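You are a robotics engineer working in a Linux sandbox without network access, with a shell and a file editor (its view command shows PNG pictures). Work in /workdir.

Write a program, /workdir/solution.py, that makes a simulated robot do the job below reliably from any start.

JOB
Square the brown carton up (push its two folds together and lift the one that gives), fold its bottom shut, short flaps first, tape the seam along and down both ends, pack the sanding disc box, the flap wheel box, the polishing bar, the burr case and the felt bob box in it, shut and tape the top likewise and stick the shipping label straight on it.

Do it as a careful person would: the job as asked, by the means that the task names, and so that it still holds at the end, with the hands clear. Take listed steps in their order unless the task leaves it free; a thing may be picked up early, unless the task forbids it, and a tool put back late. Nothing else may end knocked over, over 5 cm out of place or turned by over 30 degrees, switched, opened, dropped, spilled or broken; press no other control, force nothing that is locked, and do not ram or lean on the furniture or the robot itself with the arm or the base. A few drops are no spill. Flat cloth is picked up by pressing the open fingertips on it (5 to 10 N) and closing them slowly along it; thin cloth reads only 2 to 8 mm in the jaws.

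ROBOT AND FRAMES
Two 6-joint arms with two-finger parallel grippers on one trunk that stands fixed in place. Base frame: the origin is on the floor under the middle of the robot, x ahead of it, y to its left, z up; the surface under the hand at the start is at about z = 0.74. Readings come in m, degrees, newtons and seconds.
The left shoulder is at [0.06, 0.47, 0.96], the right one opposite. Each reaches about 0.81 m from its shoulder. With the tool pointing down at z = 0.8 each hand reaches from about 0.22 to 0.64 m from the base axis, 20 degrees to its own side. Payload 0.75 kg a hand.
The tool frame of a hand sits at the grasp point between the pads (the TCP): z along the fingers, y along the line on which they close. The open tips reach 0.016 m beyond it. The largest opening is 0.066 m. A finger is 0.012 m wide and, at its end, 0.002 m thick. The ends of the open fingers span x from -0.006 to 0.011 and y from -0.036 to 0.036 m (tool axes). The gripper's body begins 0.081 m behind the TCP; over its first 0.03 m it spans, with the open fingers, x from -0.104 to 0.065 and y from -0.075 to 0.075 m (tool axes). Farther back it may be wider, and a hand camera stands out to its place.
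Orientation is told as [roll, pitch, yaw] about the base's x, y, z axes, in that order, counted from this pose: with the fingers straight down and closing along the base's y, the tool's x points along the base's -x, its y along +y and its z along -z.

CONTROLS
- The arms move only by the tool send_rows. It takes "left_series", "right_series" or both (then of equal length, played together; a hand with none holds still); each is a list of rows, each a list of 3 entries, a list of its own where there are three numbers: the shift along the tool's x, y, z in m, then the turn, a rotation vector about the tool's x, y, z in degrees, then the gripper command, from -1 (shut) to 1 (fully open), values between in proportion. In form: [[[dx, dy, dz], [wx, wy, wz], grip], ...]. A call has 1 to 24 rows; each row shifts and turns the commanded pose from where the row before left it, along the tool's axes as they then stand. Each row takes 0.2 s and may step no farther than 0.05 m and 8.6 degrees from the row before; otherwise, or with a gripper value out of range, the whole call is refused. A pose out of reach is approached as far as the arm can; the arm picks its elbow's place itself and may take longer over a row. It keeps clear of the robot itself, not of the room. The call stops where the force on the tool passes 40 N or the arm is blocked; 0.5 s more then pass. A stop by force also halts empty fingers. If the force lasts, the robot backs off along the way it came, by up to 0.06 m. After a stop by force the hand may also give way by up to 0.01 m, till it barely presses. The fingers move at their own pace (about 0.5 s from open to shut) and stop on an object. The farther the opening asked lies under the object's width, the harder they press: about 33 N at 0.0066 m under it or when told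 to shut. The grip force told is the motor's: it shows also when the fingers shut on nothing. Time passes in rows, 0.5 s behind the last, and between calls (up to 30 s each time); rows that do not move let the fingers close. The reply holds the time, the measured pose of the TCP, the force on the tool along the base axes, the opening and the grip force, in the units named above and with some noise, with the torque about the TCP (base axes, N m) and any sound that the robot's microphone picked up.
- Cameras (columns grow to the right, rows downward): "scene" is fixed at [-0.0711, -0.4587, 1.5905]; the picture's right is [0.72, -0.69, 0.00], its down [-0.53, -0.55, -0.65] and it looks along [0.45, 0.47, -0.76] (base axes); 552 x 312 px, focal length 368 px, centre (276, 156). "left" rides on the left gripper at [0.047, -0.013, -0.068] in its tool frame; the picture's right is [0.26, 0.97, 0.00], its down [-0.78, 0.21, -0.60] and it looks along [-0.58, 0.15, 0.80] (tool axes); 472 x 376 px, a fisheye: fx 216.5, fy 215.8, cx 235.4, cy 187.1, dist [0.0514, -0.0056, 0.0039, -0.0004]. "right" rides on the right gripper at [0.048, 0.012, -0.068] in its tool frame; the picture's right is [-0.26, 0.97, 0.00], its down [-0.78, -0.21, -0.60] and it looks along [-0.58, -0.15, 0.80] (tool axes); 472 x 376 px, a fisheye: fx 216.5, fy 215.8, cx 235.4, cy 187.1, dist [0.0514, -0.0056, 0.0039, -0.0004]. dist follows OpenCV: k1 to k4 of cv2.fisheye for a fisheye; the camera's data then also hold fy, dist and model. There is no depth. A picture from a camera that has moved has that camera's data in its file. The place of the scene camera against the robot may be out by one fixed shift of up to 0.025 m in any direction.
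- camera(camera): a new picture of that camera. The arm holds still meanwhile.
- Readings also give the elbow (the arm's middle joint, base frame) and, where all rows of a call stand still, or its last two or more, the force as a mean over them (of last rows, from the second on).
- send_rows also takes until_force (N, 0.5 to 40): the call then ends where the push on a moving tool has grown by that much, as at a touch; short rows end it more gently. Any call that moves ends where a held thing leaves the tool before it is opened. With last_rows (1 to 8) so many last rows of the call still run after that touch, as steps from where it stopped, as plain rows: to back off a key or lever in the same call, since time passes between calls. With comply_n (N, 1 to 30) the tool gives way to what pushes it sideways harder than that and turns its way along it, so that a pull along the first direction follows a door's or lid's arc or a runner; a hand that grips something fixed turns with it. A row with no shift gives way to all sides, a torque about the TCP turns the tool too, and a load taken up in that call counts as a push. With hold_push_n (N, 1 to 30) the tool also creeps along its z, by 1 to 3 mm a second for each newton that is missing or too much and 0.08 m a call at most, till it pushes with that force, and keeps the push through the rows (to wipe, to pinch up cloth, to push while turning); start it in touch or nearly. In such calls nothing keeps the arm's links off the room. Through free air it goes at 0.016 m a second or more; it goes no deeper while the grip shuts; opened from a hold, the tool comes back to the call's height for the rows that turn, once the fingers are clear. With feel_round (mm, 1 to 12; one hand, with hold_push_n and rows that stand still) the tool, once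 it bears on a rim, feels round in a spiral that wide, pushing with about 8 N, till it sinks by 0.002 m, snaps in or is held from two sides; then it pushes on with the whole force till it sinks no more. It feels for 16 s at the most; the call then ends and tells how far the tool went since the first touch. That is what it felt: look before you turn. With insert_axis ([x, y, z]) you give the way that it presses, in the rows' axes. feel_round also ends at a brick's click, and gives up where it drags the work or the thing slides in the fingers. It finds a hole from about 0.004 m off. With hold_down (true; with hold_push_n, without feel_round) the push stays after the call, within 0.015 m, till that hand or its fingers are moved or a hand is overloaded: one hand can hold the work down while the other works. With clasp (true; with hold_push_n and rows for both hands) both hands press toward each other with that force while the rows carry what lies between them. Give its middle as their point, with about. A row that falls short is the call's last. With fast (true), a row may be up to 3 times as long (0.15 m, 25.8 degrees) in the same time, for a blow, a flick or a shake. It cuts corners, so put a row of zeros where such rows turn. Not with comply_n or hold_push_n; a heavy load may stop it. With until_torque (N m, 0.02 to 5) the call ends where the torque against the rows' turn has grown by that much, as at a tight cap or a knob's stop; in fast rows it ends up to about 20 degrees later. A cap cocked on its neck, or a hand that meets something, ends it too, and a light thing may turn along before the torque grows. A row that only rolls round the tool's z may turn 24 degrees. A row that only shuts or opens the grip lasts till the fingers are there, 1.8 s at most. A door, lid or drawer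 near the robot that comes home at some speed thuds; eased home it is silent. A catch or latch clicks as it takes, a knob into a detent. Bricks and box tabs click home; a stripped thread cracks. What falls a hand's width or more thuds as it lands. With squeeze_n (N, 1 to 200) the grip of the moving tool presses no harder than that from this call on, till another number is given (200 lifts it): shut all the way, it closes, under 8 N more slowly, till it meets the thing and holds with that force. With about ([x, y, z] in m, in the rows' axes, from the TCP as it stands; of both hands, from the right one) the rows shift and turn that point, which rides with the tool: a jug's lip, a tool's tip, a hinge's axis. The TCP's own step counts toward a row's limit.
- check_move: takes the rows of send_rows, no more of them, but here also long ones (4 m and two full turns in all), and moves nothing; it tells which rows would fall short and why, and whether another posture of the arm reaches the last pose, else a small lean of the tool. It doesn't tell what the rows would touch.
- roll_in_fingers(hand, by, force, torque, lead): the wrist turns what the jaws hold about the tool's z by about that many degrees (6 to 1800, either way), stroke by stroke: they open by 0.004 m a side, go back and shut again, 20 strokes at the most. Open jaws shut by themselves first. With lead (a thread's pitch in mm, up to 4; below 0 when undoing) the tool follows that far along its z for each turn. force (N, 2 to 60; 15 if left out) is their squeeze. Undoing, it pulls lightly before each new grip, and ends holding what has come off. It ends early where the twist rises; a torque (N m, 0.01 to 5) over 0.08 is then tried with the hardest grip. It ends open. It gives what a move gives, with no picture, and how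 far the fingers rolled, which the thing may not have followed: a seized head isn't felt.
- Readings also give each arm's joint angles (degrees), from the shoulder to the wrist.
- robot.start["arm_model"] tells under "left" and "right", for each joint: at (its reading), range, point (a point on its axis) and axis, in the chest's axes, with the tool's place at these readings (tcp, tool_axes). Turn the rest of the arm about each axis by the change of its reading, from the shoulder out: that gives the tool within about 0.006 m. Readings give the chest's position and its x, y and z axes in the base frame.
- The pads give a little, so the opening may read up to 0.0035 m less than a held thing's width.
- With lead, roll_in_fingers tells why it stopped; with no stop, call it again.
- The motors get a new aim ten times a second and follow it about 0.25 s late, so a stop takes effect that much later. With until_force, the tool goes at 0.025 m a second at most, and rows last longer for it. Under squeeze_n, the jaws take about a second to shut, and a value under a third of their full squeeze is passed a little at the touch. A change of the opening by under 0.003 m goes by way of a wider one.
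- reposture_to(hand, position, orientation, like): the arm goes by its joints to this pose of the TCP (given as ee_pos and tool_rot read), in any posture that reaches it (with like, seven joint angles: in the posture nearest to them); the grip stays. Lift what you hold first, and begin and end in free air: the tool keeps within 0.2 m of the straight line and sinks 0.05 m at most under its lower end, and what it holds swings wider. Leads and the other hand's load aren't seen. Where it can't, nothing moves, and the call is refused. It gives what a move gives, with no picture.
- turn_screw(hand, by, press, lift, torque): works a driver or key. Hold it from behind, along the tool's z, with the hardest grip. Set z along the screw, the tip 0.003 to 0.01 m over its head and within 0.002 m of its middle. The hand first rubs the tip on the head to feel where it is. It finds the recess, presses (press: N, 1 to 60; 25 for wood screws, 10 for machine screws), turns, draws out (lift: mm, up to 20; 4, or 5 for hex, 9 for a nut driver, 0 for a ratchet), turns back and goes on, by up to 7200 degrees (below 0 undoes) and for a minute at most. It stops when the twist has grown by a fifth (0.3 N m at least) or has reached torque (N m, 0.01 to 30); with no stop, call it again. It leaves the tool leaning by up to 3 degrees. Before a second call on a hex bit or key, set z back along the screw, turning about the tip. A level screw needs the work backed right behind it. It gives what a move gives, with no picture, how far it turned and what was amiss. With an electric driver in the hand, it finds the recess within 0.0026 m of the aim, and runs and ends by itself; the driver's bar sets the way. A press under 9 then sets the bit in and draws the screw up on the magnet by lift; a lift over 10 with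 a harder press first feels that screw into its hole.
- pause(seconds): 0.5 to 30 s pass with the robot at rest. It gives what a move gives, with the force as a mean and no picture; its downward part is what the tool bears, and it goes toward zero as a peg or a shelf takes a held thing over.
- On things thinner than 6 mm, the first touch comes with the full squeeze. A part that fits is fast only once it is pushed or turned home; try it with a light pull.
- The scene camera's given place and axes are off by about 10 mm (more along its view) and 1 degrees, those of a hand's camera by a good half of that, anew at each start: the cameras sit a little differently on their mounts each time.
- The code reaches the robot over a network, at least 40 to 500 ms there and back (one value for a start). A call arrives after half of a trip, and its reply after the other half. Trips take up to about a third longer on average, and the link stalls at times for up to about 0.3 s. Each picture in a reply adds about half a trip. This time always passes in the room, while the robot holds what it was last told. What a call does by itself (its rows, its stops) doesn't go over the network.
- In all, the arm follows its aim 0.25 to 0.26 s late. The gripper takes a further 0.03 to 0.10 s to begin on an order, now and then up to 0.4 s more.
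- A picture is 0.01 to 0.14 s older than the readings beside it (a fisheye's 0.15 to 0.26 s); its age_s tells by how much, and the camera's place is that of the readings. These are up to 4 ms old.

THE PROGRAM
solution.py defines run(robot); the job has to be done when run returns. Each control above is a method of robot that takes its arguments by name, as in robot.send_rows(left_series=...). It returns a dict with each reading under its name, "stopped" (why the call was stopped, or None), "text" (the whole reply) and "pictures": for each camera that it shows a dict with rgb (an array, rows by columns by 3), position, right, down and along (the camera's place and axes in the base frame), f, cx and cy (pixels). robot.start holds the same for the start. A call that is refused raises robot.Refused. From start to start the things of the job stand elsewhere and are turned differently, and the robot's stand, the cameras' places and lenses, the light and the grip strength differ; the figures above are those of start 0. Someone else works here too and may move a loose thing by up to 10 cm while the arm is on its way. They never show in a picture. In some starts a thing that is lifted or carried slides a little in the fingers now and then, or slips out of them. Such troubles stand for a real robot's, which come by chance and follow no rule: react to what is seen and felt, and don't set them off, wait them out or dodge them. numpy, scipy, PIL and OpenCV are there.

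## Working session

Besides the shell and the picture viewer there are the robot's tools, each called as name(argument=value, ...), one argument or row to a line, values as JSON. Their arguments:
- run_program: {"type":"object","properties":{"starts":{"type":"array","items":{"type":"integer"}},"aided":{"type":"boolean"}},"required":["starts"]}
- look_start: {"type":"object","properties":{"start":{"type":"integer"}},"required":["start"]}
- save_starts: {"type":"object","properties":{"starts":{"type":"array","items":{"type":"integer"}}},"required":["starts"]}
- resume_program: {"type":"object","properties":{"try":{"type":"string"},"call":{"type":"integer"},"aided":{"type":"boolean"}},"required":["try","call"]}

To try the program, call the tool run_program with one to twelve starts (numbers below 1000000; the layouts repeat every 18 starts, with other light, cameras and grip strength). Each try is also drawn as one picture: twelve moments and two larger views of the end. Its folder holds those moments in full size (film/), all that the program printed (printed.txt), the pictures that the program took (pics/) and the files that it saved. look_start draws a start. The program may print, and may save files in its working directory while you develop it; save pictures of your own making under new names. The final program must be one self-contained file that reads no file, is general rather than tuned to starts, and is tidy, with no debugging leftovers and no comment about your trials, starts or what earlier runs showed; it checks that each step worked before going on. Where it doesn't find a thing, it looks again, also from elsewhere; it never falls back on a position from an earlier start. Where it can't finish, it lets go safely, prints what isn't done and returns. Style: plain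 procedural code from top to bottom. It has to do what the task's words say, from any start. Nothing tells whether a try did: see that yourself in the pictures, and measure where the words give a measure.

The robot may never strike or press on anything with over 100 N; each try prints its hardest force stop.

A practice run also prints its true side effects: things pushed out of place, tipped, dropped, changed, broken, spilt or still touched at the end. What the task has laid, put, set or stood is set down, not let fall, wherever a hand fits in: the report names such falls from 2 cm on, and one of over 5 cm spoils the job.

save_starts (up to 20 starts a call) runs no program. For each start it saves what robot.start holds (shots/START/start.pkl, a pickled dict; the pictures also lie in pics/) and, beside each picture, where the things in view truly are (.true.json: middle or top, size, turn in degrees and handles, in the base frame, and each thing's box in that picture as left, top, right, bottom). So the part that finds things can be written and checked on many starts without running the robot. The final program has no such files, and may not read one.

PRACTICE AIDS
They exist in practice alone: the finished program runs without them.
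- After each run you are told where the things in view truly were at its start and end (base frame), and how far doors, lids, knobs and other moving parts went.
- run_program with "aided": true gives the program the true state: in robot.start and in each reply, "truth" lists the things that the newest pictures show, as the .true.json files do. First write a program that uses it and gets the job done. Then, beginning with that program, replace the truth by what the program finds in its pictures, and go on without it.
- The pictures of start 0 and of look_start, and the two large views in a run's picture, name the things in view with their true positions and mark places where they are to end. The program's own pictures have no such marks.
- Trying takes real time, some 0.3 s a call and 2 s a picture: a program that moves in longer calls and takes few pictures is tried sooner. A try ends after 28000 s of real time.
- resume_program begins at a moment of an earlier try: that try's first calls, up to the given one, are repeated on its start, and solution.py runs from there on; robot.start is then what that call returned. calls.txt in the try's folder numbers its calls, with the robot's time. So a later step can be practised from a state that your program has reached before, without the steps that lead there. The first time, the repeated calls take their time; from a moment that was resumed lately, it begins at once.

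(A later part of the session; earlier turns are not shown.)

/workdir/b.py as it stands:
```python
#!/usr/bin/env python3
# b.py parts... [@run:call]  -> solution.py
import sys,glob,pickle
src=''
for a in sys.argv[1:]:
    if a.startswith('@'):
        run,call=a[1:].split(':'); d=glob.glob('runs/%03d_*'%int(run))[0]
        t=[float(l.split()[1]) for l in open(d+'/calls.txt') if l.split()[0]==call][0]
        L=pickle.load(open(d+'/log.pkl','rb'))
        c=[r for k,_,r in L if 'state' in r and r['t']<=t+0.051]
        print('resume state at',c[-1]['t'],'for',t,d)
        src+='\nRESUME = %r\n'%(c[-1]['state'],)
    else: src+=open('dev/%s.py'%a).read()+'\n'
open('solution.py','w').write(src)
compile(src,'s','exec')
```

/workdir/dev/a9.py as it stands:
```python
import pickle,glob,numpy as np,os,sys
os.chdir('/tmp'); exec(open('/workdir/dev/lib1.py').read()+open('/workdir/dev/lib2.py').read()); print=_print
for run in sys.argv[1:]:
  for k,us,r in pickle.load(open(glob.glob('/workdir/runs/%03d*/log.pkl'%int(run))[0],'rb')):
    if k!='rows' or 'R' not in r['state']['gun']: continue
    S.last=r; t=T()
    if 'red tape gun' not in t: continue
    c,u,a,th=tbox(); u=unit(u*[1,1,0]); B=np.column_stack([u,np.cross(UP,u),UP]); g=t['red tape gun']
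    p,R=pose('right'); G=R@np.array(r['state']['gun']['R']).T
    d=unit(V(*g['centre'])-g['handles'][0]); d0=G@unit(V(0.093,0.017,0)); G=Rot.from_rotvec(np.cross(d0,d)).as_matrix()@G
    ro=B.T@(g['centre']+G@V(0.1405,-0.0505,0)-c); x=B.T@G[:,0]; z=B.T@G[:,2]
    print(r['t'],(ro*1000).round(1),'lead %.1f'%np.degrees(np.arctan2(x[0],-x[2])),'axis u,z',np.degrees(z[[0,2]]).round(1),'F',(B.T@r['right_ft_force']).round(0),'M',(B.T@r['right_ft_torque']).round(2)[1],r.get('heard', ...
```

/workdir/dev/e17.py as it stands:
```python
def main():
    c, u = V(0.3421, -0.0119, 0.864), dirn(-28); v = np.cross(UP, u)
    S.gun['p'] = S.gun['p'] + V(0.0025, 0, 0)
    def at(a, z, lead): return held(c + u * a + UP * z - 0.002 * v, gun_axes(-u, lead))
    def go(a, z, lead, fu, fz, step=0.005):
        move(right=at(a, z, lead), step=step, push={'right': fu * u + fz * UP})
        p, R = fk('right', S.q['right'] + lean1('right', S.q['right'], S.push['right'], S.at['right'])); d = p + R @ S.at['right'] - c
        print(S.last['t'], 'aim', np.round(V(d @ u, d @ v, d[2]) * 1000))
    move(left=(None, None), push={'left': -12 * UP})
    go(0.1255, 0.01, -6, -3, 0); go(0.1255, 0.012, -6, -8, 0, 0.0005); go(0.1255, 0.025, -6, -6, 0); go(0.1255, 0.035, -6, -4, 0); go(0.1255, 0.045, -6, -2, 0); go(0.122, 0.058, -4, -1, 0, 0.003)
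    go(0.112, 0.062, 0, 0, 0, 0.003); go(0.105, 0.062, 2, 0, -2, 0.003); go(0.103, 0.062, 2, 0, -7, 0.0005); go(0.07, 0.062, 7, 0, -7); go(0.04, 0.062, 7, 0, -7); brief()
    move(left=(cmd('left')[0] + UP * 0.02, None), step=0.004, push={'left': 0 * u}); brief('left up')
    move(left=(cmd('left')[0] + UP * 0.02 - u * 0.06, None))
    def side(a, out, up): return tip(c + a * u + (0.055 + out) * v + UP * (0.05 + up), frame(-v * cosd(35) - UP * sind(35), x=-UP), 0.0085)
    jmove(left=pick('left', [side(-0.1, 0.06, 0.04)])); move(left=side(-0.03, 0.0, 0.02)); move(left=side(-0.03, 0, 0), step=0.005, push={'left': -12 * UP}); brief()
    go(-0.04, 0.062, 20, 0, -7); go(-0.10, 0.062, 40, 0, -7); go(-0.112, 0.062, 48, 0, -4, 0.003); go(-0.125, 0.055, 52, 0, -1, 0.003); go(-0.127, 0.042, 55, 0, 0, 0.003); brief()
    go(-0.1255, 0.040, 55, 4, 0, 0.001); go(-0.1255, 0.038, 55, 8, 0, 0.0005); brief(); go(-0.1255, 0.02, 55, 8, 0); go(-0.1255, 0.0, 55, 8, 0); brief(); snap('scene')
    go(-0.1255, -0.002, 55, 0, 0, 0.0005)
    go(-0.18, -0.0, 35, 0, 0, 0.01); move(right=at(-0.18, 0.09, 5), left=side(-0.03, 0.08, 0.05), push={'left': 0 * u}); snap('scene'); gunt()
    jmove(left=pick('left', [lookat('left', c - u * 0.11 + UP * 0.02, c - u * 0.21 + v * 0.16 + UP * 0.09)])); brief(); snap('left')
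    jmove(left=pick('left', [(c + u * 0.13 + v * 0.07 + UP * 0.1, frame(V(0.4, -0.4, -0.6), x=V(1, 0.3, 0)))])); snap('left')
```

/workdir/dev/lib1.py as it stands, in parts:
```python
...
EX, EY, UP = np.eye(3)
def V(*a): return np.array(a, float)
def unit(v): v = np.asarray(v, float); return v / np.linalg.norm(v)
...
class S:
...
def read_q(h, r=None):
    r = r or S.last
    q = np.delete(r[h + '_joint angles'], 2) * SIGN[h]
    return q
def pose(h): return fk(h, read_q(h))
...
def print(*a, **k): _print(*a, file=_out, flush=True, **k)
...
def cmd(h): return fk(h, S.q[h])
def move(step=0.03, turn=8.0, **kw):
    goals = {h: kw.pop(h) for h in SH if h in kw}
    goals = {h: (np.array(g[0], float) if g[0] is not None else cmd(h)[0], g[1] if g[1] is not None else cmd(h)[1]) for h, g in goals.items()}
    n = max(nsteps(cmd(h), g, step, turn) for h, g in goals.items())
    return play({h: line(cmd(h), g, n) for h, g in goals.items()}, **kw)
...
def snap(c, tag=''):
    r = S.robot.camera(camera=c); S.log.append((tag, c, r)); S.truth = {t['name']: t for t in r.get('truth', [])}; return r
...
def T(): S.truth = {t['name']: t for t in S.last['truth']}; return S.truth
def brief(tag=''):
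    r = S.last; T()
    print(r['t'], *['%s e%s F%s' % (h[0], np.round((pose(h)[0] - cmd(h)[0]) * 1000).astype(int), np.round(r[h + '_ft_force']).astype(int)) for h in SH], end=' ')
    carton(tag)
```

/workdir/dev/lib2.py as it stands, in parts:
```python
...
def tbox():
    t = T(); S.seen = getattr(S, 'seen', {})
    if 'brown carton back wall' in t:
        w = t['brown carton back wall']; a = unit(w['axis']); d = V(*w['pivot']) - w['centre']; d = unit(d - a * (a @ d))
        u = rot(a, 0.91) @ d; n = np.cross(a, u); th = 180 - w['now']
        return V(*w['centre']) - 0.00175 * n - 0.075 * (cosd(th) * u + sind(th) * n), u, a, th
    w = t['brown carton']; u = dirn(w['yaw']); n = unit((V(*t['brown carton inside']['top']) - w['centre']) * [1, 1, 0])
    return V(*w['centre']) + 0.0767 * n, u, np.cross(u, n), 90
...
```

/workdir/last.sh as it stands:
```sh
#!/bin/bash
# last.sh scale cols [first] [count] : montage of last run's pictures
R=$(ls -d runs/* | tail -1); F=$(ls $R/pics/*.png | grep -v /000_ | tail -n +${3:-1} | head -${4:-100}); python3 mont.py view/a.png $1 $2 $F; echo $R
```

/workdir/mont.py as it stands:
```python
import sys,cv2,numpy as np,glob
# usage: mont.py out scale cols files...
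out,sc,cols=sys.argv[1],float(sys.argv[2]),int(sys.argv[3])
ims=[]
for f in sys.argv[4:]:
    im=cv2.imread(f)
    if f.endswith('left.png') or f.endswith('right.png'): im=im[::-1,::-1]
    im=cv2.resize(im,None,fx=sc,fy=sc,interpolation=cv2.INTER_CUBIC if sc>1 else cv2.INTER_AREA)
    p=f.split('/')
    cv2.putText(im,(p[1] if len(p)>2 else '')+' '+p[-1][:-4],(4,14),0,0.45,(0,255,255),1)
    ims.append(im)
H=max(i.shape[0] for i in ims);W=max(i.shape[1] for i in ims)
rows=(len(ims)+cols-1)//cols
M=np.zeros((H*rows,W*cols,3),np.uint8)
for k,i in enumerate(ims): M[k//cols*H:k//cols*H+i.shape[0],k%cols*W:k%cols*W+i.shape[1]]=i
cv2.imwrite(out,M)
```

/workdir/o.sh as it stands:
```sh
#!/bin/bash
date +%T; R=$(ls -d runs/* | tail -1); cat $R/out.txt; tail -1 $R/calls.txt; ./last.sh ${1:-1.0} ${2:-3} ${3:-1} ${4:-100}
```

```bash
cd /workdir && ./o.sh 1.2 2 | grep -v '>>' | cut -c1-170; python3 dev/a9.py 37
```

```text
00:34:20
300.1 aim [108.   1.   9.]
301.7 aim [80.  5. 15.]
303.1 aim [91.  4. 27.]
304.4 aim [102.   2.  35.]
305.9 aim [114.   0.  44.]
307.8 aim [116.  -1.  56.]
310.5 aim [112.  -2.  59.]
312.3 aim [105.  -4.  53.]
314.1 aim [104. -11.  37.]
317.1 aim [ 69. -11.  37.]
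319.8 aim [ 39. -11.  37.]
319.8 l e[-1  3 -5] F[ 0 -1 21] r e[-1 -3 -1] F[4 6 6]  bbf=90 fbf=90 lbf=90 lw=90 rbf=90 [([0.305, -0.078, 0.864], -29.0, 90)]
321.8 l e[-1  0  0] F[ 0  0 -2] r e[-1 -4 -1] F[4 5 4] left up bbf=90 fbf=90 lbf=90 lw=90 rbf=90 [([0.306, -0.078, 0.864], -29.0, 90)]
331.4 l e[-2  1  0] F[ 3 -1 23] r e[-2 -4 -1] F[ 1  1 -1]  bbf=90 fbf=90 lbf=90 lw=90 rbf=90 rw=90 [([0.306, -0.078, 0.864], -29.0, 90)]
338.3 aim [-46. -11.  37.]
345.2 aim [-110.  -10.   33.]
348.8 aim [-117.   -6.   44.]
351.6 aim [-125.   -3.   49.]
354.0 aim [-125.   -2.   41.]
354.0 l e[-3  0  0] F[ 0  1 26] r e[-2 -2  1] F[  3 -10  -6]  bbf=90 fbf=90 lbf=90 lw=90 rbf=90 rw=90 [([0.306, -0.078, 0.864], -29.0, 90)]
355.4 aim [-110.   -2.   44.]
357.0 aim [-96.  -3.  48.]
357.0 l e[-3  0  0] F[ 0  0 26] r e[ 9 -5  3] F[-4 12 -3]  bbf=90 fbf=90 lbf=90 lw=90 rbf=90 rw=90 [([0.306, -0.078, 0.864], -29.0, 90)]
358.6 aim [-96.  -3.  30.]
360.5 aim [-96.  -3.   9.]
360.5 l e[-3  0  0] F[ 0  0 26] r e[14 -5  5] F[-2  1 -3]  bbf=90 fbf=90 lbf=90 lw=90 rbf=90 rw=90 [([0.306, -0.078, 0.864], -29.0, 90)]
362.5 aim [-123.   -2.   -3.]
364.4 aim [-179.   -2.   -2.]
366.2  tilt 45.9 swing 3.6 [-0.204  0.034 -0.011] 0.0221 e [-2. -3.  5.] F [0.2, 1.8, -6.3]
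368.9 l e[3 0 0] F[ 4 -4  0] r e[-3 -3  8] F[ 0  2 -6]  bbf=90 fbf=90 lbf=90 lw=90 rbf=90 [([0.306, -0.077, 0.864], -29.0, 90)]
170 372.6 s camera
runs/037_start13
298.7 [126.3  -3.6   4.7] lead -6.1 axis u,z [ 0.7 -0.9] F [ 8.  8. -2.] M -0.39 
300.1 [127.4   1.1  14.1] lead -5.6 axis u,z [ 1.  -1.2] F [-0. -6. -7.] M -0.55 
301.7 [127.3   3.9  11.9] lead -2.5 axis u,z [ 0.4 -0.8] F [ 4. -2. -4.] M -0.92 rip
303.1 [127.3   3.5  25.9] lead -2.5 axis u,z [ 0.7 -0.8] F [ 0. -7. -7.] M -0.53 
304.4 [127.1   3.3  34. ] lead -2.6 axis u,z [ 0.9 -0.7] F [-3. -6. -6.] M -0.16 
305.9 [128.1   2.9  45.7] lead -3.3 axis u,z [ 1. -1.] F [-4. -7. -8.] M -0.12 
307.8 [119.5   0.1  59.2] lead -4.8 axis u,z [ 0.8 -1. ] F [ 2.  4. -6.] M 0.12 
310.5 [116.8  -0.2  63.3] lead 0.2 axis u,z [ 0.9 -0.8] F [ 5.  9. -1.] M 0.13 
312.3 [112.1  -3.1  61.4] lead 2.5 axis u,z [ 1.  -0.6] F [4. 9. 1.] M 0.03 
314.1 [117.2  -7.5  56.6] lead 3.6 axis u,z [1.3 0.3] F [ 4.  2. -0.] M -0.39 rip
317.1 [117.1  -8.   57. ] lead 16.0 axis u,z [1.6 0.6] F [7. 8. 4.] M -0.82 
319.8 [ 68.3 -26.9  62.4] lead 13.9 axis u,z [-1.2  6.4] F [1. 7. 6.] M -0.18 
321.8 [ 67.5 -27.4  62.4] lead 13.8 axis u,z [-1.7  6.4] F [1. 6. 4.] M -0.1 
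323.2 [ 67.5 -27.4  62.4] lead 13.8 axis u,z [-1.7  6.4] F [1. 6. 4.] M -0.05 
328.2 [ 66.6 -27.8  62.4] lead 13.8 axis u,z [-1.8  6.3] F [1. 5. 3.] M -0.05 
329.8 [ 64.5 -29.   62.6] lead 13.4 axis u,z [-1.8  6.6] F [0. 2. 0.] M -0.0 
331.4 [ 66.2 -29.2  62.4] lead 13.8 axis u,z [-1.7  6.3] F [ 0.  1. -1.] M 0.06 
337.1 [-47.8 -73.6  62.4] lead 16.1 axis u,z [-9.4 19.3] F [ 2. -5. -6.] M 0.18 snap
338.3 [-53.7 -74.2  62.1] lead 17.7 axis u,z [-9.8 19. ] F [ 2. -6. -5.] M 0.22 
344.0 [-120.1  -79.6   54. ] lead 35.2 axis u,z [-16.5  15.6] F [ 5. -6. -6.] M 0.24 
345.2 [-124.8  -73.2   50.1] lead 36.3 axis u,z [-14.8  13.8] F [ 6. -6. -7.] M 0.37 
348.8 [-128.8  -58.1   53.5] lead 44.4 axis u,z [-13.3   8.6] F [ 5. -7. -6.] M 0.38 
351.6 [-136.6  -55.6   58.1] lead 49.5 axis u,z [-13.8   6.7] F [ 7. -7. -6.] M 0.4 
354.0 [-135.1  -54.9   46.8] lead 53.3 axis u,z [-13.9   5.6] F [ 7. -8. -6.] M 0.39 
355.4 [-125.1  -55.6   47.4] lead 54.8 axis u,z [-14.3   6.2] F [-5.  7. -6.] M 0.51 
357.0 [-128.   -62.5   43.4] lead 52.2 axis u,z [-16.6   7. ] F [-9.  9. -3.] M 0.71 
358.6 [-128.8  -69.2   30. ] lead 51.2 axis u,z [-18.5   8. ] F [ 1. -4. -4.] M 0.5 
360.5 [-128.3  -68.9    6.8] lead 51.7 axis u,z [-18.6   8.2] F [-3.  0. -3.] M 0.49 
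362.5 [-145.4  -67.3   -7.1] lead 49.1 axis u,z [-17.   8.] F [-2.  2. -1.] M 0.22 
364.4 [-206.8  -68.6    4.7] lead 28.4 axis u,z [-13.3  13.7] F [-2.  1. -6.] M 0.16 
366.2 [-186.6  -11.    93.5] lead 2.4 axis u,z [-0.   0.7] F [-1.  2. -6.] M 0.1 
368.9 [-189.4  -11.1   96.1] lead 1.6 axis u,z [0.2 0.5] F [-1.  2. -6.] M 0.09 
372.3 [-195.1  -23.8   97.4] lead 2.8 axis u,z [1.4 2.5] F [-1.  4. -6.] M 0.12 
```

View /workdir/view/a.png

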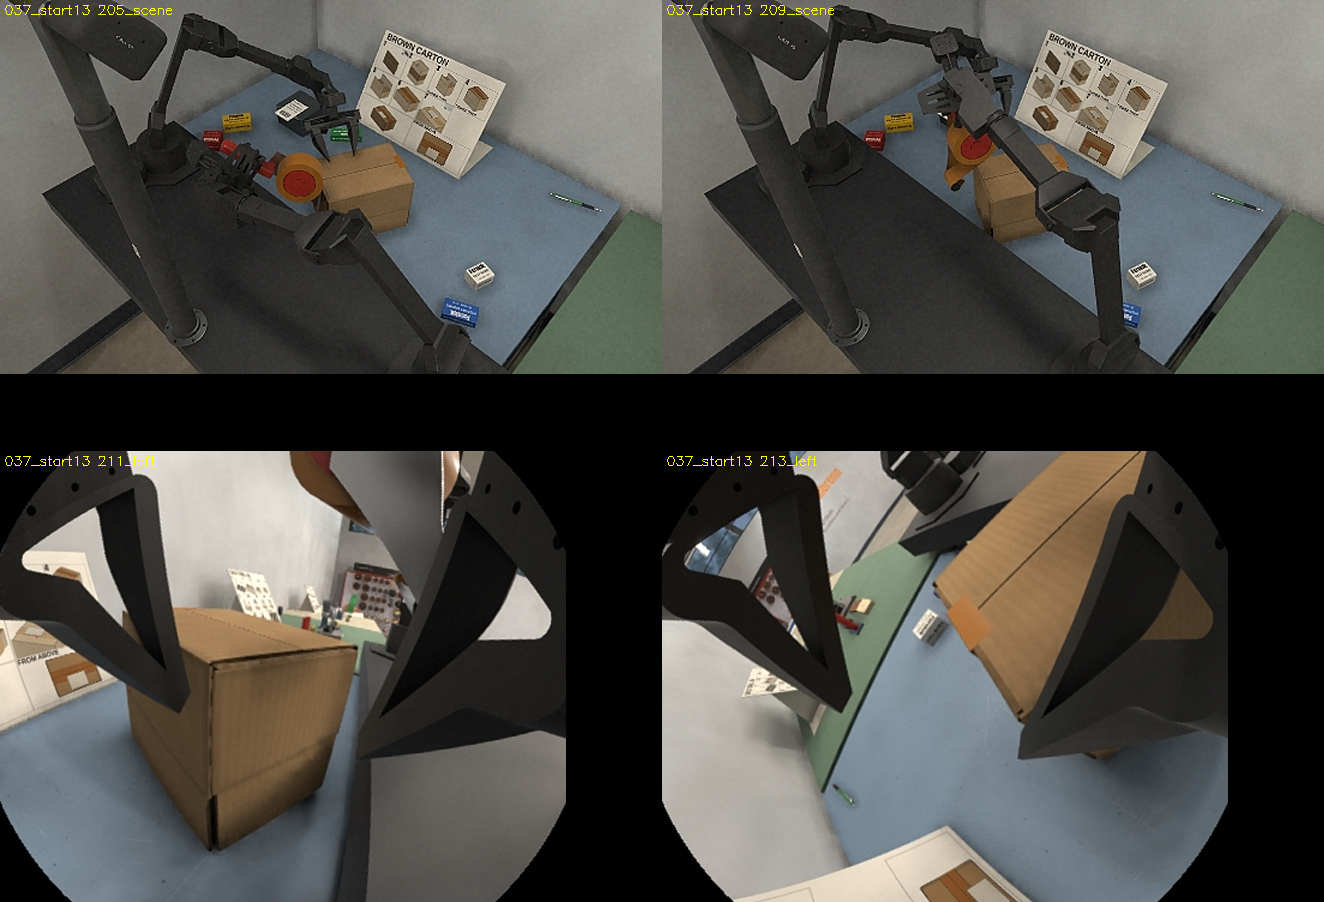

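```bash
cd /workdir
python3 - <<'EOF'
s=open('dev/e17.py').read()
a=s.index("    go(0.1255, 0.01, -6, -3"); b=s.index("    move(left=(cmd('left')[0] + UP * 0.02, None)")
s=s[:a]+"""    go(0.1255, 0.01, -6, -3, 0); go(0.1255, 0.012, -6, -7.5, 0, 0.0005); go(0.1255, 0.03, -6, -7.5, 0); go(0.1255, 0.046, -6, -7.5, 0)
    go(0.11, 0.054, -6, -4, 0); go(0.092, 0.062, -6, 0, 0); go(0.090, 0.062, -6, 0, -7, 0.0005)
    for a in (0.08, 0.07, 0.06, 0.05, 0.04): go(a, 0.062, -6 + (0.09 - a) * 200, 0, -7)
    brief()
"""+s[b:]
a=s.index("    go(-0.04, 0.062, 20"); b=s.index("    go(-0.1255, -0.002, 55, 0")
s=s[:a]+"""    for a in np.linspace(0.02, -0.105, 6): go(a, 0.062, 4 + (0.04 - a) * 280, 0, -7)
    go(-0.118, 0.05, 50, 0, -3.5); go(-0.128, 0.036, 55, 0, 0); brief()
    go(-0.1255, 0.035, 58, 4, 0, 0.001); go(-0.1255, 0.034, 58, 8, 0, 0.0005); brief(); go(-0.1255, 0.02, 58, 8, 0); go(-0.1255, 0.0, 58, 8, 0); go(-0.1255, -0.01, 58, 8, 0); brief(); snap('scene')
"""+s[b:].replace("go(-0.1255, -0.002, 55, 0","go(-0.1255, -0.012, 55, 0")
open('dev/e17.py','w').write(s)
EOF
./b.py lib1 lib2 e17 @32:133 && ./dry.py 32:133 | tail -4
```

```text
resume state at 297.6 for 297.6 runs/032_start13
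70.9 aim [-179.   -2.   -2.]
pick left [-27.  22.  93. -56.  76. 115.] [-52.  -7. 133. -36.  29.  66.] [-52.  -7. 133. -36.  29.  66.] [-52.  -7. 133. -36.  29.  66.]
pick left [-52.  -7. 133. -36.  29.  66.] [-50.  33.  71.   8.  32. 107.] [-50.  33.  71.   8.  32. 107.] [-50.  33.  71.   8.  32. 107.]
 time 78.2
```

resume_program(
  try="032_start13",
  call=133,
  aided=true,
)

```text
start 13: the program ran to its end; ended at 375 s after 40 calls; force stops 0; side effects: to gun is still touched; picture: runs/038_start13/film.png
truly, at the start (base frame, m): brown carton middle [0.345, 0.15, 0.742], turned -90.0 degrees; sanding disc box middle [0.244, 0.519, 0.759], turned 133.0 degrees; brown carton inside top [0.303, 0.15, 0.818], turned -90.0 degrees; flap wheel box middle [0.354, 0.532, 0.758], turned -36.0 degrees; polishing bar middle [0.556, 0.234, 0.753], turned 130.0 degrees; burr case middle [0.271, -0.387, 0.751], turned 114.0 degrees; felt bob box middle [0.384, -0.366, 0.757], turned -19.0 degrees; shipping label middle [0.473, 0.395, 0.815], turned -90.0 degrees; brown carton back wall middle [0.345, 0.0, 0.751], turned to 178.0 degrees (shut 90.0, open 0.0); brown carton back top flap middle [0.431, 0.0, 0.751], turned to 0.0 degrees (shut 90.0, open 0.0); brown carton back bottom flap middle [0.259, 0.0, 0.751], turned to 0.0 degrees (shut 90.0, open 0.0); brown carton front top flap middle [0.431, 0.15, 0.742], turned to 0.0 degrees (shut 90.0, open 0.0); brown carton left wall middle [0.345, 0.185, 0.748], turned to 2.0 degrees (shut 90.0, open 0.0); brown carton front bottom flap middle [0.259, 0.15, 0.742], turned to 0.0 degrees (shut 90.0, open 0.0); brown carton left top flap middle [0.428, 0.185, 0.748], turned to 0.0 degrees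 (shut 90.0, open 0.0); red tape gun middle [0.363, -0.215, 0.769], turned 0.0 degrees
truly, at the end (base frame, m): brown carton middle [0.311, -0.081, 0.864], turned -30.0 degrees; sanding disc box middle [0.244, 0.519, 0.759], turned 133.0 degrees; brown carton inside top [0.35, -0.015, 0.906], turned -30.0 degrees; flap wheel box middle [0.354, 0.532, 0.758], turned -36.0 degrees; burr case middle [0.271, -0.387, 0.751], turned 114.0 degrees; felt bob box middle [0.384, -0.366, 0.757], turned -19.0 degrees; red tape gun middle [0.214, 0.052, 1.103], turned -14.0 degrees; brown carton right bottom flap middle [0.414, -0.052, 0.908], turned to 90.0 degrees (shut 90.0, open 0.0); brown carton right wall middle [0.447, -0.072, 0.864], turned to 89.9 degrees (shut 90.0, open 0.0); brown carton back bottom flap middle [0.37, 0.018, 0.912], turned to 90.3 degrees (shut 90.0, open 0.0); brown carton back wall middle [0.389, 0.051, 0.864], turned to 90.1 degrees (shut 90.0, open 0.0); brown carton front bottom flap middle [0.33, -0.048, 0.912], turned to 90.2 degrees (shut 90.0, open 0.0); brown carton left bottom flap middle [0.287, 0.022, 0.908], turned to 90.0 degrees (shut 90.0, open 0.0); brown carton back top flap middle [0.389, 0.051, 0.778], turned to 0.3 degrees (shut 90.0, open 0.0); brown carton left wall middle [0.254, 0.042, 0.864], turned to 89.9 degrees (shut 90.0, open 0.0); brown carton front top flap middle [0.311, -0.081, 0.778], turned to 0.7 degrees (shut 90.0, open 0.0)
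truly, parts that move: brown carton back wall turns from 90 (shut) to 0 (open) degrees: 178 at the start, 90.1 to 178 on the way, 90.1 at the end; brown carton back top flap turns from 90 (shut) to 0 (open) degrees: 0 at the start, 0 to 0.3 on the way, 0.3 at the end; brown carton back bottom flap turns from 90 (shut) to 0 (open) degrees: 0 at the start, 0 to 90.3 on the way, 90.3 at the end; brown carton front top flap turns from 90 (shut) to 0 (open) degrees: 0 at the start, 0 to 0.7 on the way, 0.7 at the end; brown carton left wall turns from 90 (shut) to 0 (open) degrees: 2 at the start, 2 to 89.9 on the way, 89.9 at the end; brown carton front bottom flap turns from 90 (shut) to 0 (open) degrees: 0 at the start, 0 to 90.3 on the way, 90.2 at the end; brown carton left top flap turns from 90 (shut) to 0 (open) degrees: 0 at the start, 0 to 0 on the way, -0 at the end; brown carton left bottom flap turns from 90 (shut) to 0 (open) degrees: 90 at the start, 90 to 90.1 on the way, 90 at the end
```

```bash
cd /workdir && ./o.sh 1.0 2 | tail -3 | cut -c1-170; python3 dev/a9.py 38
```

```text
371.2 l e[ 1 -1  0] F[ 4 -4 -1] r e[-2 -2  5] F[ 0  3 -4]  bbf=90 fbf=90 lbf=90 lw=90 rbf=90 [([0.306, -0.077, 0.864], -29.0, 90)]
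173 375.0 s camera
runs/038_start13
298.7 [126.3  -3.6   4.7] lead -6.1 axis u,z [ 0.7 -0.9] F [ 8.  8. -2.] M -0.39 
300.1 [127.4   1.1  14.1] lead -5.6 axis u,z [ 1.  -1.2] F [-0. -6. -7.] M -0.55 
301.7 [126.5   2.4  12.4] lead -3.1 axis u,z [ 0.3 -0.5] F [ 2. -6. -6.] M -0.88 rip
303.3 [127.3   3.4  29.9] lead -2.5 axis u,z [ 0.8 -0.8] F [ 2. -7. -8.] M -0.95 
305.1 [125.7   3.8  46.2] lead -2.8 axis u,z [ 1.1 -1.3] F [ 0. -8. -7.] M -0.95 rip
306.7 [121.    2.1  54.9] lead -1.5 axis u,z [ 0.9 -1.3] F [ 6.  6. -0.] M -0.24 
308.3 [98.9 -0.6 65. ] lead -5.5 axis u,z [ 0.8 -1.2] F [ 4.  9. -1.] M 0.43 
309.9 [95.3 -3.2 62.3] lead -5.7 axis u,z [ 0.8 -0.4] F [4. 6. 6.] M 0.34 rip
311.5 [82.6 -6.2 62.1] lead -4.7 axis u,z [0.6 0.4] F [4. 6. 8.] M 0.37 rip
313.2 [73.2 -7.2 62.8] lead -2.5 axis u,z [0.9 0.6] F [5. 6. 7.] M 0.31 rip
314.8 [65.3 -5.3 62.5] lead 0.0 axis u,z [0.9 0. ] F [3. 6. 8.] M 0.26 
316.4 [52.9 -5.8 62.4] lead 1.3 axis u,z [ 0.9 -0. ] F [3. 7. 7.] M 0.2 rip
318.0 [44.6 -5.1 62.3] lead 4.1 axis u,z [ 1.1 -0. ] F [1. 7. 7.] M 0.15 
320.0 [44.5 -6.2 62.3] lead 4.1 axis u,z [ 1.3 -0. ] F [2. 5. 5.] M 0.15 
321.4 [42.4 -7.4 62.6] lead 3.6 axis u,z [1.3 0.2] F [1. 5. 5.] M 0.11 
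326.4 [43.7 -6.7 62.3] lead 4.1 axis u,z [ 1.3 -0. ] F [1. 4. 3.] M 0.12 
328.1 [41.5 -7.9 62.6] lead 3.6 axis u,z [1.3 0.2] F [1. 4. 2.] M 0.17 
329.7 [43.3 -6.9 62.3] lead 4.1 axis u,z [ 1.1 -0. ] F [1. 4. 2.] M 0.12 
332.1 [23.5 -7.9 62.2] lead 9.4 axis u,z [0.6 0.5] F [2. 7. 6.] M -0.01 rip
334.9 [-2.  -9.6 61.9] lead 17.0 axis u,z [0.6 0.9] F [ 2. -5.  8.] M -0.09 rip, rip
337.7 [-22.   -8.1  62.5] lead 25.5 axis u,z [0.2 1.1] F [ 3. -4.  3.] M -0.29 rip
340.5 [-47.3  -6.6  62.4] lead 32.5 axis u,z [0.6 0.6] F [ 3. -3.  2.] M -0.43 rip
343.4 [-70.5 -10.7  62.5] lead 40.6 axis u,z [-0.1  1.3] F [ 4. -6.  1.] M -0.57 rip
346.2 [-95.9  -9.8  62. ] lead 47.6 axis u,z [0.  0.8] F [ 5. -5. -0.] M -0.56 rip, rip
348.6 [-106.9   -7.    60.8] lead 53.5 axis u,z [ 0.2 -0.1] F [ 6. -7. -1.] M -0.45 
350.9 [-125.9   -8.    41.7] lead 55.5 axis u,z [-0.3 -0.7] F [ 8. -7. -5.] M 0.46 
353.7 [-127.9   -7.    35.4] lead 55.9 axis u,z [-1.4 -0.2] F [ 4. -7. -5.] M 0.83 
355.1 [-125.9   -9.5   26.8] lead 54.2 axis u,z [-2.   0.5] F [-5.  1. -4.] M 0.84 
356.5 [-128.3  -19.    12.8] lead 53.3 axis u,z [-4.1  1.9] F [-5.  1. -1.] M 0.82 rip
358.3 [-127.5  -15.6   -7.2] lead 53.4 axis u,z [-3.4  1.5] F [-4.  0. -2.] M 0.76 
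359.5 [-126.2  -17.1  -16.1] lead 54.1 axis u,z [-3.8  1.9] F [-3. -1. -2.] M 0.88 
364.7 [-138.5  -15.5  -26.6] lead 48.7 axis u,z [-3.1  1.1] F [-2.  3. -6.] M 0.29 
366.7 [-200.8  -16.7   -6.4] lead 28.6 axis u,z [-2.   2.2] F [-3.  2. -6.] M 0.15 
368.6 [-198.1   -6.    93.8] lead -0.4 axis u,z [ 0.4 -0.6] F [-2.  2. -6.] M 0.08 snap
371.2 [-199.    -6.6   95.8] lead -0.4 axis u,z [ 0.5 -0.6] F [-1.  3. -4.] M 0.04 
374.7 [-192.9  -10.2   94.6] lead 3.6 axis u,z [ 1.8 -0.8] F [-2.  4. -5.] M 0.09 
```

View /workdir/view/a.png

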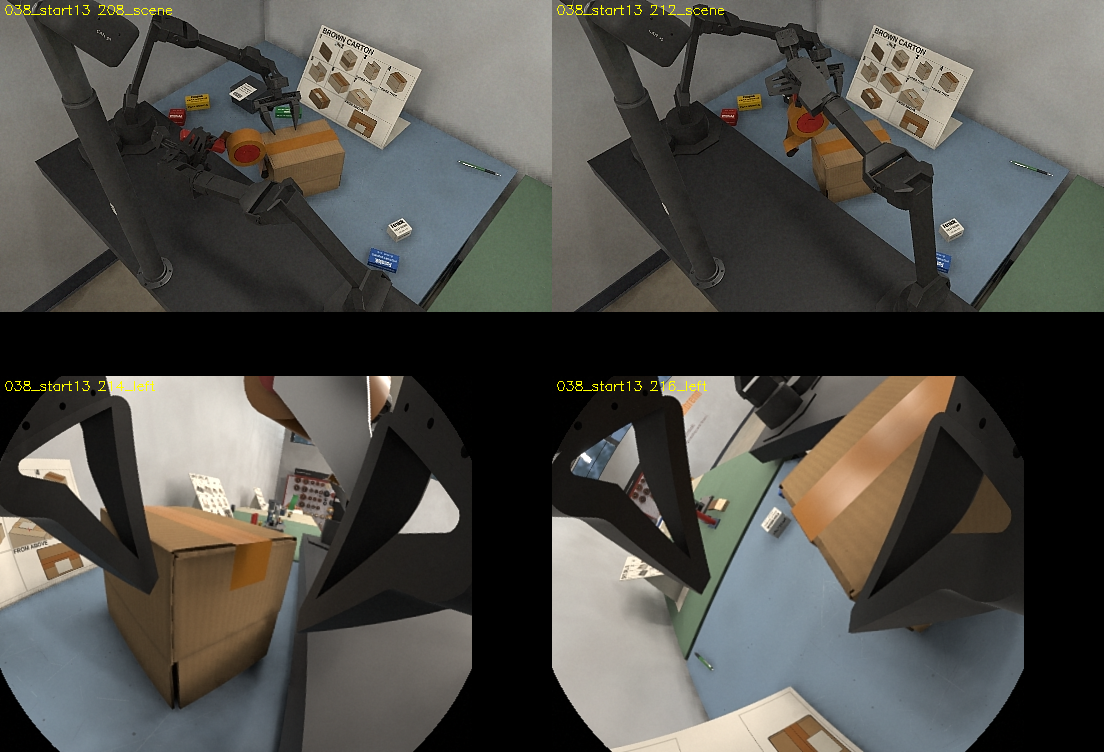

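```bash
cd /workdir
ls runs/034_start13/pics runs/033_start13/pics runs/024_start13/pics runs/022_start13/pics | head -60; python3 mont.py view/a.png 1.3 2 $(ls runs/034_start13/pics/*_left.png | tail -3) $(ls runs/034_start13/pics/*_right.png | tail -1)
```

```text
runs/022_start13/pics:
167_right.json
167_right.png
171_left.json
171_left.png
174_left.json
174_left.png
175_scene.json
175_scene.png
178_left.json
178_left.png
179_scene.json
179_scene.png

runs/024_start13/pics:
107_left.json
107_left.png
108_scene.json
108_scene.png
120_scene.json
120_scene.png
130_scene.json
130_scene.png
131_left.json
131_left.png

runs/033_start13/pics:
198_left.json
198_left.png
200_left.json
200_left.png
201_scene.json
201_scene.png
203_left.json
203_left.png
205_left.json
205_left.png
207_left.json
207_left.png
209_left.json
209_left.png
211_left.json
211_left.png
212_scene.json
212_scene.png

runs/034_start13/pics:
214_scene.json
214_scene.png
215_right.json
215_right.png
222_left.json
222_left.png
223_scene.json
223_scene.png
225_left.json
225_left.png
227_left.json
227_left.png
```

View /workdir/view/a.png

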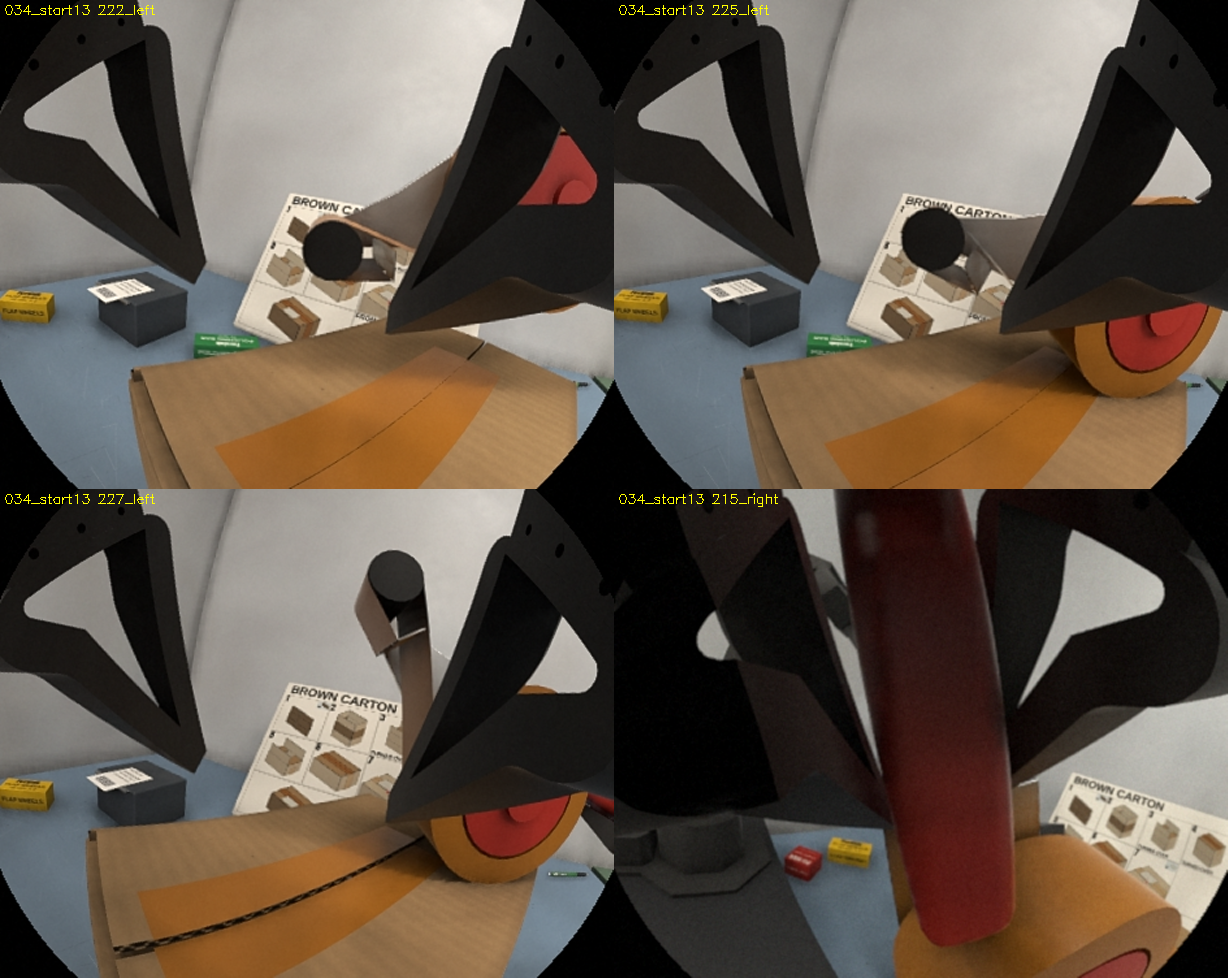

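```bash
cd /workdir && cat > dev/a10.py <<'EOF'
import pickle,glob,numpy as np,os,sys
os.chdir('/tmp'); exec(open('/workdir/dev/lib1.py').read()+open('/workdir/dev/lib2.py').read()); print=_print
for run in sys.argv[1:]:
  for k,us,r in pickle.load(open(glob.glob('/workdir/runs/%03d*/log.pkl'%int(run))[0],'rb')):
    if k!='rows' or 'R' not in r['state']['gun'] or 'right' not in us: continue
    S.last=r; t=T()
    if 'red tape gun' not in t: continue
    c,u,a,th=tbox(); u=unit(u*[1,1,0]); B=np.column_stack([u,np.cross(UP,u),UP]); g=t['red tape gun']
    p,R=pose('right'); G=R@np.array(r['state']['gun']['R']).T; o=p-G@r['state']['gun']['p']
    x=B.T@G[:,0]; z=B.T@G[:,2]
    print(r['t'],(B.T@(o-c)*1000).round(0),'lead %.1f'%np.degrees(np.arctan2(x[0],-x[2])),'ax',np.degrees(z[[0,2]]).round(1),'ctr',(G.T@(g['centre']-o)*1000).round(0),'hdl',(G.T@(g['handles'][0]-o)*1000).round(0),'Mtool',(R.T@r['right_ft_torque']).round(2),'w',r['right_grip_width'],'u-q',(V(*r['state']['u']['right'])-read_q('right')).round(1),r.get('heard','')[:4])
EOF
python3 dev/a10.py 38; python3 dev/a10.py 37 | sed -n 7,13p
```

```text
300.1 [124.   2.  15.] lead -6.6 ax [ 1.  -1.2] ctr [-141.   52.    1.] hdl [-234.   33.    1.] Mtool [ 0.45 -0.15 -0.33] w 0.0218 u-q [ 1.   0.7 -1.7 -0.1  0.8  2.4] 
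301.7 [107.   4.  19.] lead -9.0 ax [ 0.4 -1.1] ctr [-142.   56.    1.] hdl [-233.   29.    0.] Mtool [ 0.66 -0.08 -0.58] w 0.0233 u-q [ 1.4  0.7 -1.7  0.5  1.   3. ] rip
303.3 [106.   5.  36.] lead -9.1 ax [ 0.8 -1.2] ctr [-142.   56.    1.] hdl [-233.   29.   -0.] Mtool [ 0.72 -0.21 -0.63] w 0.0234 u-q [ 1.4  0.7 -1.8  0.3  1.   3.3] 
305.1 [106.   3.  53.] lead -8.9 ax [ 1.  -1.1] ctr [-142.   56.   -0.] hdl [-233.   29.    0.] Mtool [ 0.68 -0.2  -0.67] w 0.0234 u-q [ 1.4  1.  -2.1  0.4  1.   3.4] rip
306.7 [99.  2. 62.] lead -8.0 ax [ 0.9 -1.4] ctr [-142.   57.    0.] hdl [-233.   29.    0.] Mtool [ 0.11  0.02 -0.23] w 0.0234 u-q [ 1.2 -1.5 -1.3 -0.7  0.7  2.2] 
308.3 [97.  0. 66.] lead -5.7 ax [ 0.8 -1.3] ctr [-139.   52.    1.] hdl [-232.   35.    0.] Mtool [-0.38  0.11  0.22] w 0.0218 u-q [ 0.7 -1.5 -1.6 -0.7  0.8  1.1] 
309.9 [95. -2. 64.] lead -5.7 ax [ 0.9 -0.8] ctr [-139.   51.    0.] hdl [-232.   34.   -1.] Mtool [-0.25  0.07  0.23] w 0.0218 u-q [ 0.6 -0.  -0.8 -1.3  0.8  0. ] rip
311.5 [85. -3. 64.] lead -3.8 ax [ 0.7 -0.5] ctr [-138.   50.    1.] hdl [-232.   35.   -1.] Mtool [-0.33  0.25  0.2 ] w 0.0218 u-q [ 0.7 -0.2 -0.5 -1.   0.4 -0.2] rip
313.2 [76. -4. 63.] lead -1.7 ax [ 1.1 -0.5] ctr [-139.   50.    1.] hdl [-233.   34.   -1.] Mtool [-0.29  0.27  0.15] w 0.0218 u-q [ 0.7 -0.1 -0.6 -1.1  0.5  0.4] rip
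314.8 [67. -4. 64.] lead 0.5 ax [ 1.  -0.5] ctr [-139.   50.   -0.] hdl [-232.   34.   -1.] Mtool [-0.24  0.27  0.13] w 0.0218 u-q [ 0.7 -0.  -0.6 -0.8  0.6  0.3] 
316.4 [56. -4. 63.] lead 2.5 ax [ 1.  -0.5] ctr [-138.   50.    0.] hdl [-232.   35.   -1.] Mtool [-0.19  0.17  0.09] w 0.0218 u-q [ 0.7  0.1 -0.8 -0.7  0.8  0.4] rip
318.0 [46. -4. 63.] lead 4.6 ax [ 1.3 -0.5] ctr [-140.   50.    0.] hdl [-233.   34.   -1.] Mtool [-0.13  0.17  0.08] w 0.0218 u-q [ 0.5  0.1 -0.8 -0.6  0.9  0.7] 
332.1 [26. -5. 62.] lead 10.2 ax [ 1.  -0.4] ctr [-140.   50.    0.] hdl [-234.   34.   -1.] Mtool [ 0.    0.14 -0.01] w 0.0218 u-q [ 0.4  0.1 -0.8  0.2  0.8  0.2] rip
334.9 [-1. -5. 63.] lead 17.2 ax [ 1.2 -0.3] ctr [-140.   50.    1.] hdl [-234.   33.   -1.] Mtool [ 0.02  0.06 -0.11] w 0.0218 u-q [ 0.1  2.5 -0.8  0.7  1.2  0.2] rip,
337.7 [-26.  -4.  61.] lead 24.4 ax [ 1.1 -0.3] ctr [-141.   52.    0.] hdl [-234.   33.   -2.] Mtool [ 0.2  -0.15 -0.22] w 0.0218 u-q [-0.1  1.9 -1.3  1.4  1.   0.2] rip
340.5 [-51.  -5.  60.] lead 31.4 ax [1.1 0. ] ctr [-142.   52.   -0.] hdl [-234.   34.   -2.] Mtool [ 0.28 -0.02 -0.33] w 0.0218 u-q [ 0.   1.7 -1.4  1.5  0.7  0.6] rip
343.4 [-76.  -6.  58.] lead 38.6 ax [1.3 0.1] ctr [-142.   53.    0.] hdl [-235.   33.   -3.] Mtool [ 0.38 -0.08 -0.43] w 0.0219 u-q [-0.2  1.7 -1.9  1.8  0.7  0.6] rip
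346.2 [-103.   -8.   55.] lead 45.2 ax [0.9 0.3] ctr [-142.   54.   -0.] hdl [-236.   33.   -2.] Mtool [ 0.4  -0.14 -0.39] w 0.022 u-q [-0.1  1.5 -1.9  1.5  0.5  0.3] rip,
348.6 [-112.   -5.   54.] lead 51.6 ax [ 1.  -0.5] ctr [-143.   54.   -0.] hdl [-236.   34.   -2.] Mtool [ 0.31 -0.08 -0.33] w 0.022 u-q [-0.1  1.1 -1.8  1.5  0.2  0.1] 
350.9 [-127.   -6.   39.] lead 55.5 ax [ 0.7 -1.2] ctr [-141.   53.   -1.] hdl [-234.   36.   -2.] Mtool [-0.39 -0.15  0.26] w 0.0218 u-q [-0.3  0.3 -1.4 -0.2 -0.  -2.1] 
353.7 [-120.   -3.   42.] lead 59.5 ax [ 0.1 -0.8] ctr [-140.   50.    1.] hdl [-234.   38.   -2.] Mtool [-0.62 -0.13  0.56] w 0.0223 u-q [-0.7 -0.2 -0.3 -0.6  0.1 -2.3] 
355.1 [-113.   -4.   42.] lead 60.9 ax [-0.1 -0.2] ctr [-138.   47.    1.] hdl [-233.   41.   -2.] Mtool [-0.58 -0.02  0.6 ] w 0.0235 u-q [-1.2 -0.1 -0.5 -0.7  0.2 -3.1] 
356.5 [-110.   -5.   31.] lead 61.4 ax [-0.   0.3] ctr [-139.   45.    4.] hdl [-234.   41.   -3.] Mtool [-0.61  0.13  0.55] w 0.0236 u-q [-1.1  0.2 -0.3 -0.7 -0.2 -2.2] rip
358.3 [-110.   -5.   11.] lead 61.4 ax [-0.2  0.1] ctr [-138.   45.    3.] hdl [-233.   41.   -2.] Mtool [-0.54  0.15  0.54] w 0.0236 u-q [-1.1 -0.2  0.4 -0.6 -0.5 -2.2] 
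359.5 [-110.   -3.    2.] lead 61.5 ax [0.4 0.2] ctr [-138.   45.    4.] hdl [-233.   40.   -3.] Mtool [-0.6   0.16  0.65] w 0.0236 u-q [-1.1  0.1 -0.  -0.4  0.  -2. ] 
364.7 [-121.   -2.  -11.] lead 56.3 ax [ 0.7 -0.8] ctr [-139.   45.    4.] hdl [-234.   41.   -3.] Mtool [-0.19 -0.08  0.23] w 0.0236 u-q [-0.2 -2.9 -0.7  0.4 -0.  -1.7] 
366.7 [-177.   -2.    4.] lead 36.3 ax [ 1.  -1.1] ctr [-139.   44.    5.] hdl [-233.   39.   -3.] Mtool [-0.03  0.03  0.19] w 0.0236 u-q [-0.6 -2.4 -1.9  0.9  0.1 -1.6] 
368.6 [-177.   -5.   93.] lead 5.9 ax [ 0.5 -1.1] ctr [-137.   45.   -0.] hdl [-232.   38.   -1.] Mtool [-0.06  0.03  0.06] w 0.023 u-q [-0.8 -1.4 -2.6  1.4  0.8 -1.3] snap
310.5 [113.   0.  65.] lead -0.4 ax [ 0.9 -0.8] ctr [-139.   52.    0.] hdl [-232.   34.    0.] Mtool [-0.12  0.1   0.06] w 0.0218 u-q [ 0.6 -2.  -0.9 -1.   0.1  0.4] 
312.3 [110.  -3.  63.] lead 2.2 ax [ 1.  -0.6] ctr [-139.   52.    0.] hdl [-232.   34.    0.] Mtool [-0.06  0.08 -0.02] w 0.0218 u-q [ 0.8 -1.3 -1.4 -0.9  0.4  0.9] 
314.1 [116.  -6.  59.] lead 3.4 ax [ 1.4 -0.1] ctr [-139.   51.    1.] hdl [-232.   34.   -0.] Mtool [ 0.31 -0.31 -0.24] w 0.0218 u-q [ 0.9  0.  -1.5 -0.5  1.2  1.5] rip
317.1 [95. -8. 59.] lead 9.8 ax [1.7 0.4] ctr [-140.   56.    0.] hdl [-231.   29.   -0.] Mtool [ 0.59 -0.06 -0.58] w 0.0234 u-q [ 1.5 -0.3 -0.9  0.4  0.9  2.8] 
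319.8 [45. -5. 61.] lead 7.8 ax [ 1.4 -0.3] ctr [-143.   59.    6.] hdl [-233.   32.   -6.] Mtool [ 0.07  0.25 -0.17] w 0.0232 u-q [ 0.3  0.2 -1.4 -0.1  1.2  0.5] 
337.1 [-38.  -9.  48.] lead 18.2 ax [0.2 1.3] ctr [-146.   50.   19.] hdl [-233.   37.  -16.] Mtool [-0.14 -0.25  0.11] w 0.022 u-q [ 0.1  1.3 -1.7 -0.4  0.7 -0.5] snap
338.3 [-45. -10.  48.] lead 19.5 ax [0.1 1.3] ctr [-146.   51.   19.] hdl [-234.   37.  -16.] Mtool [-0.19 -0.17  0.11] w 0.022 u-q [-0.2  1.4 -2.1  0.2  0.7 -0.9] 
```

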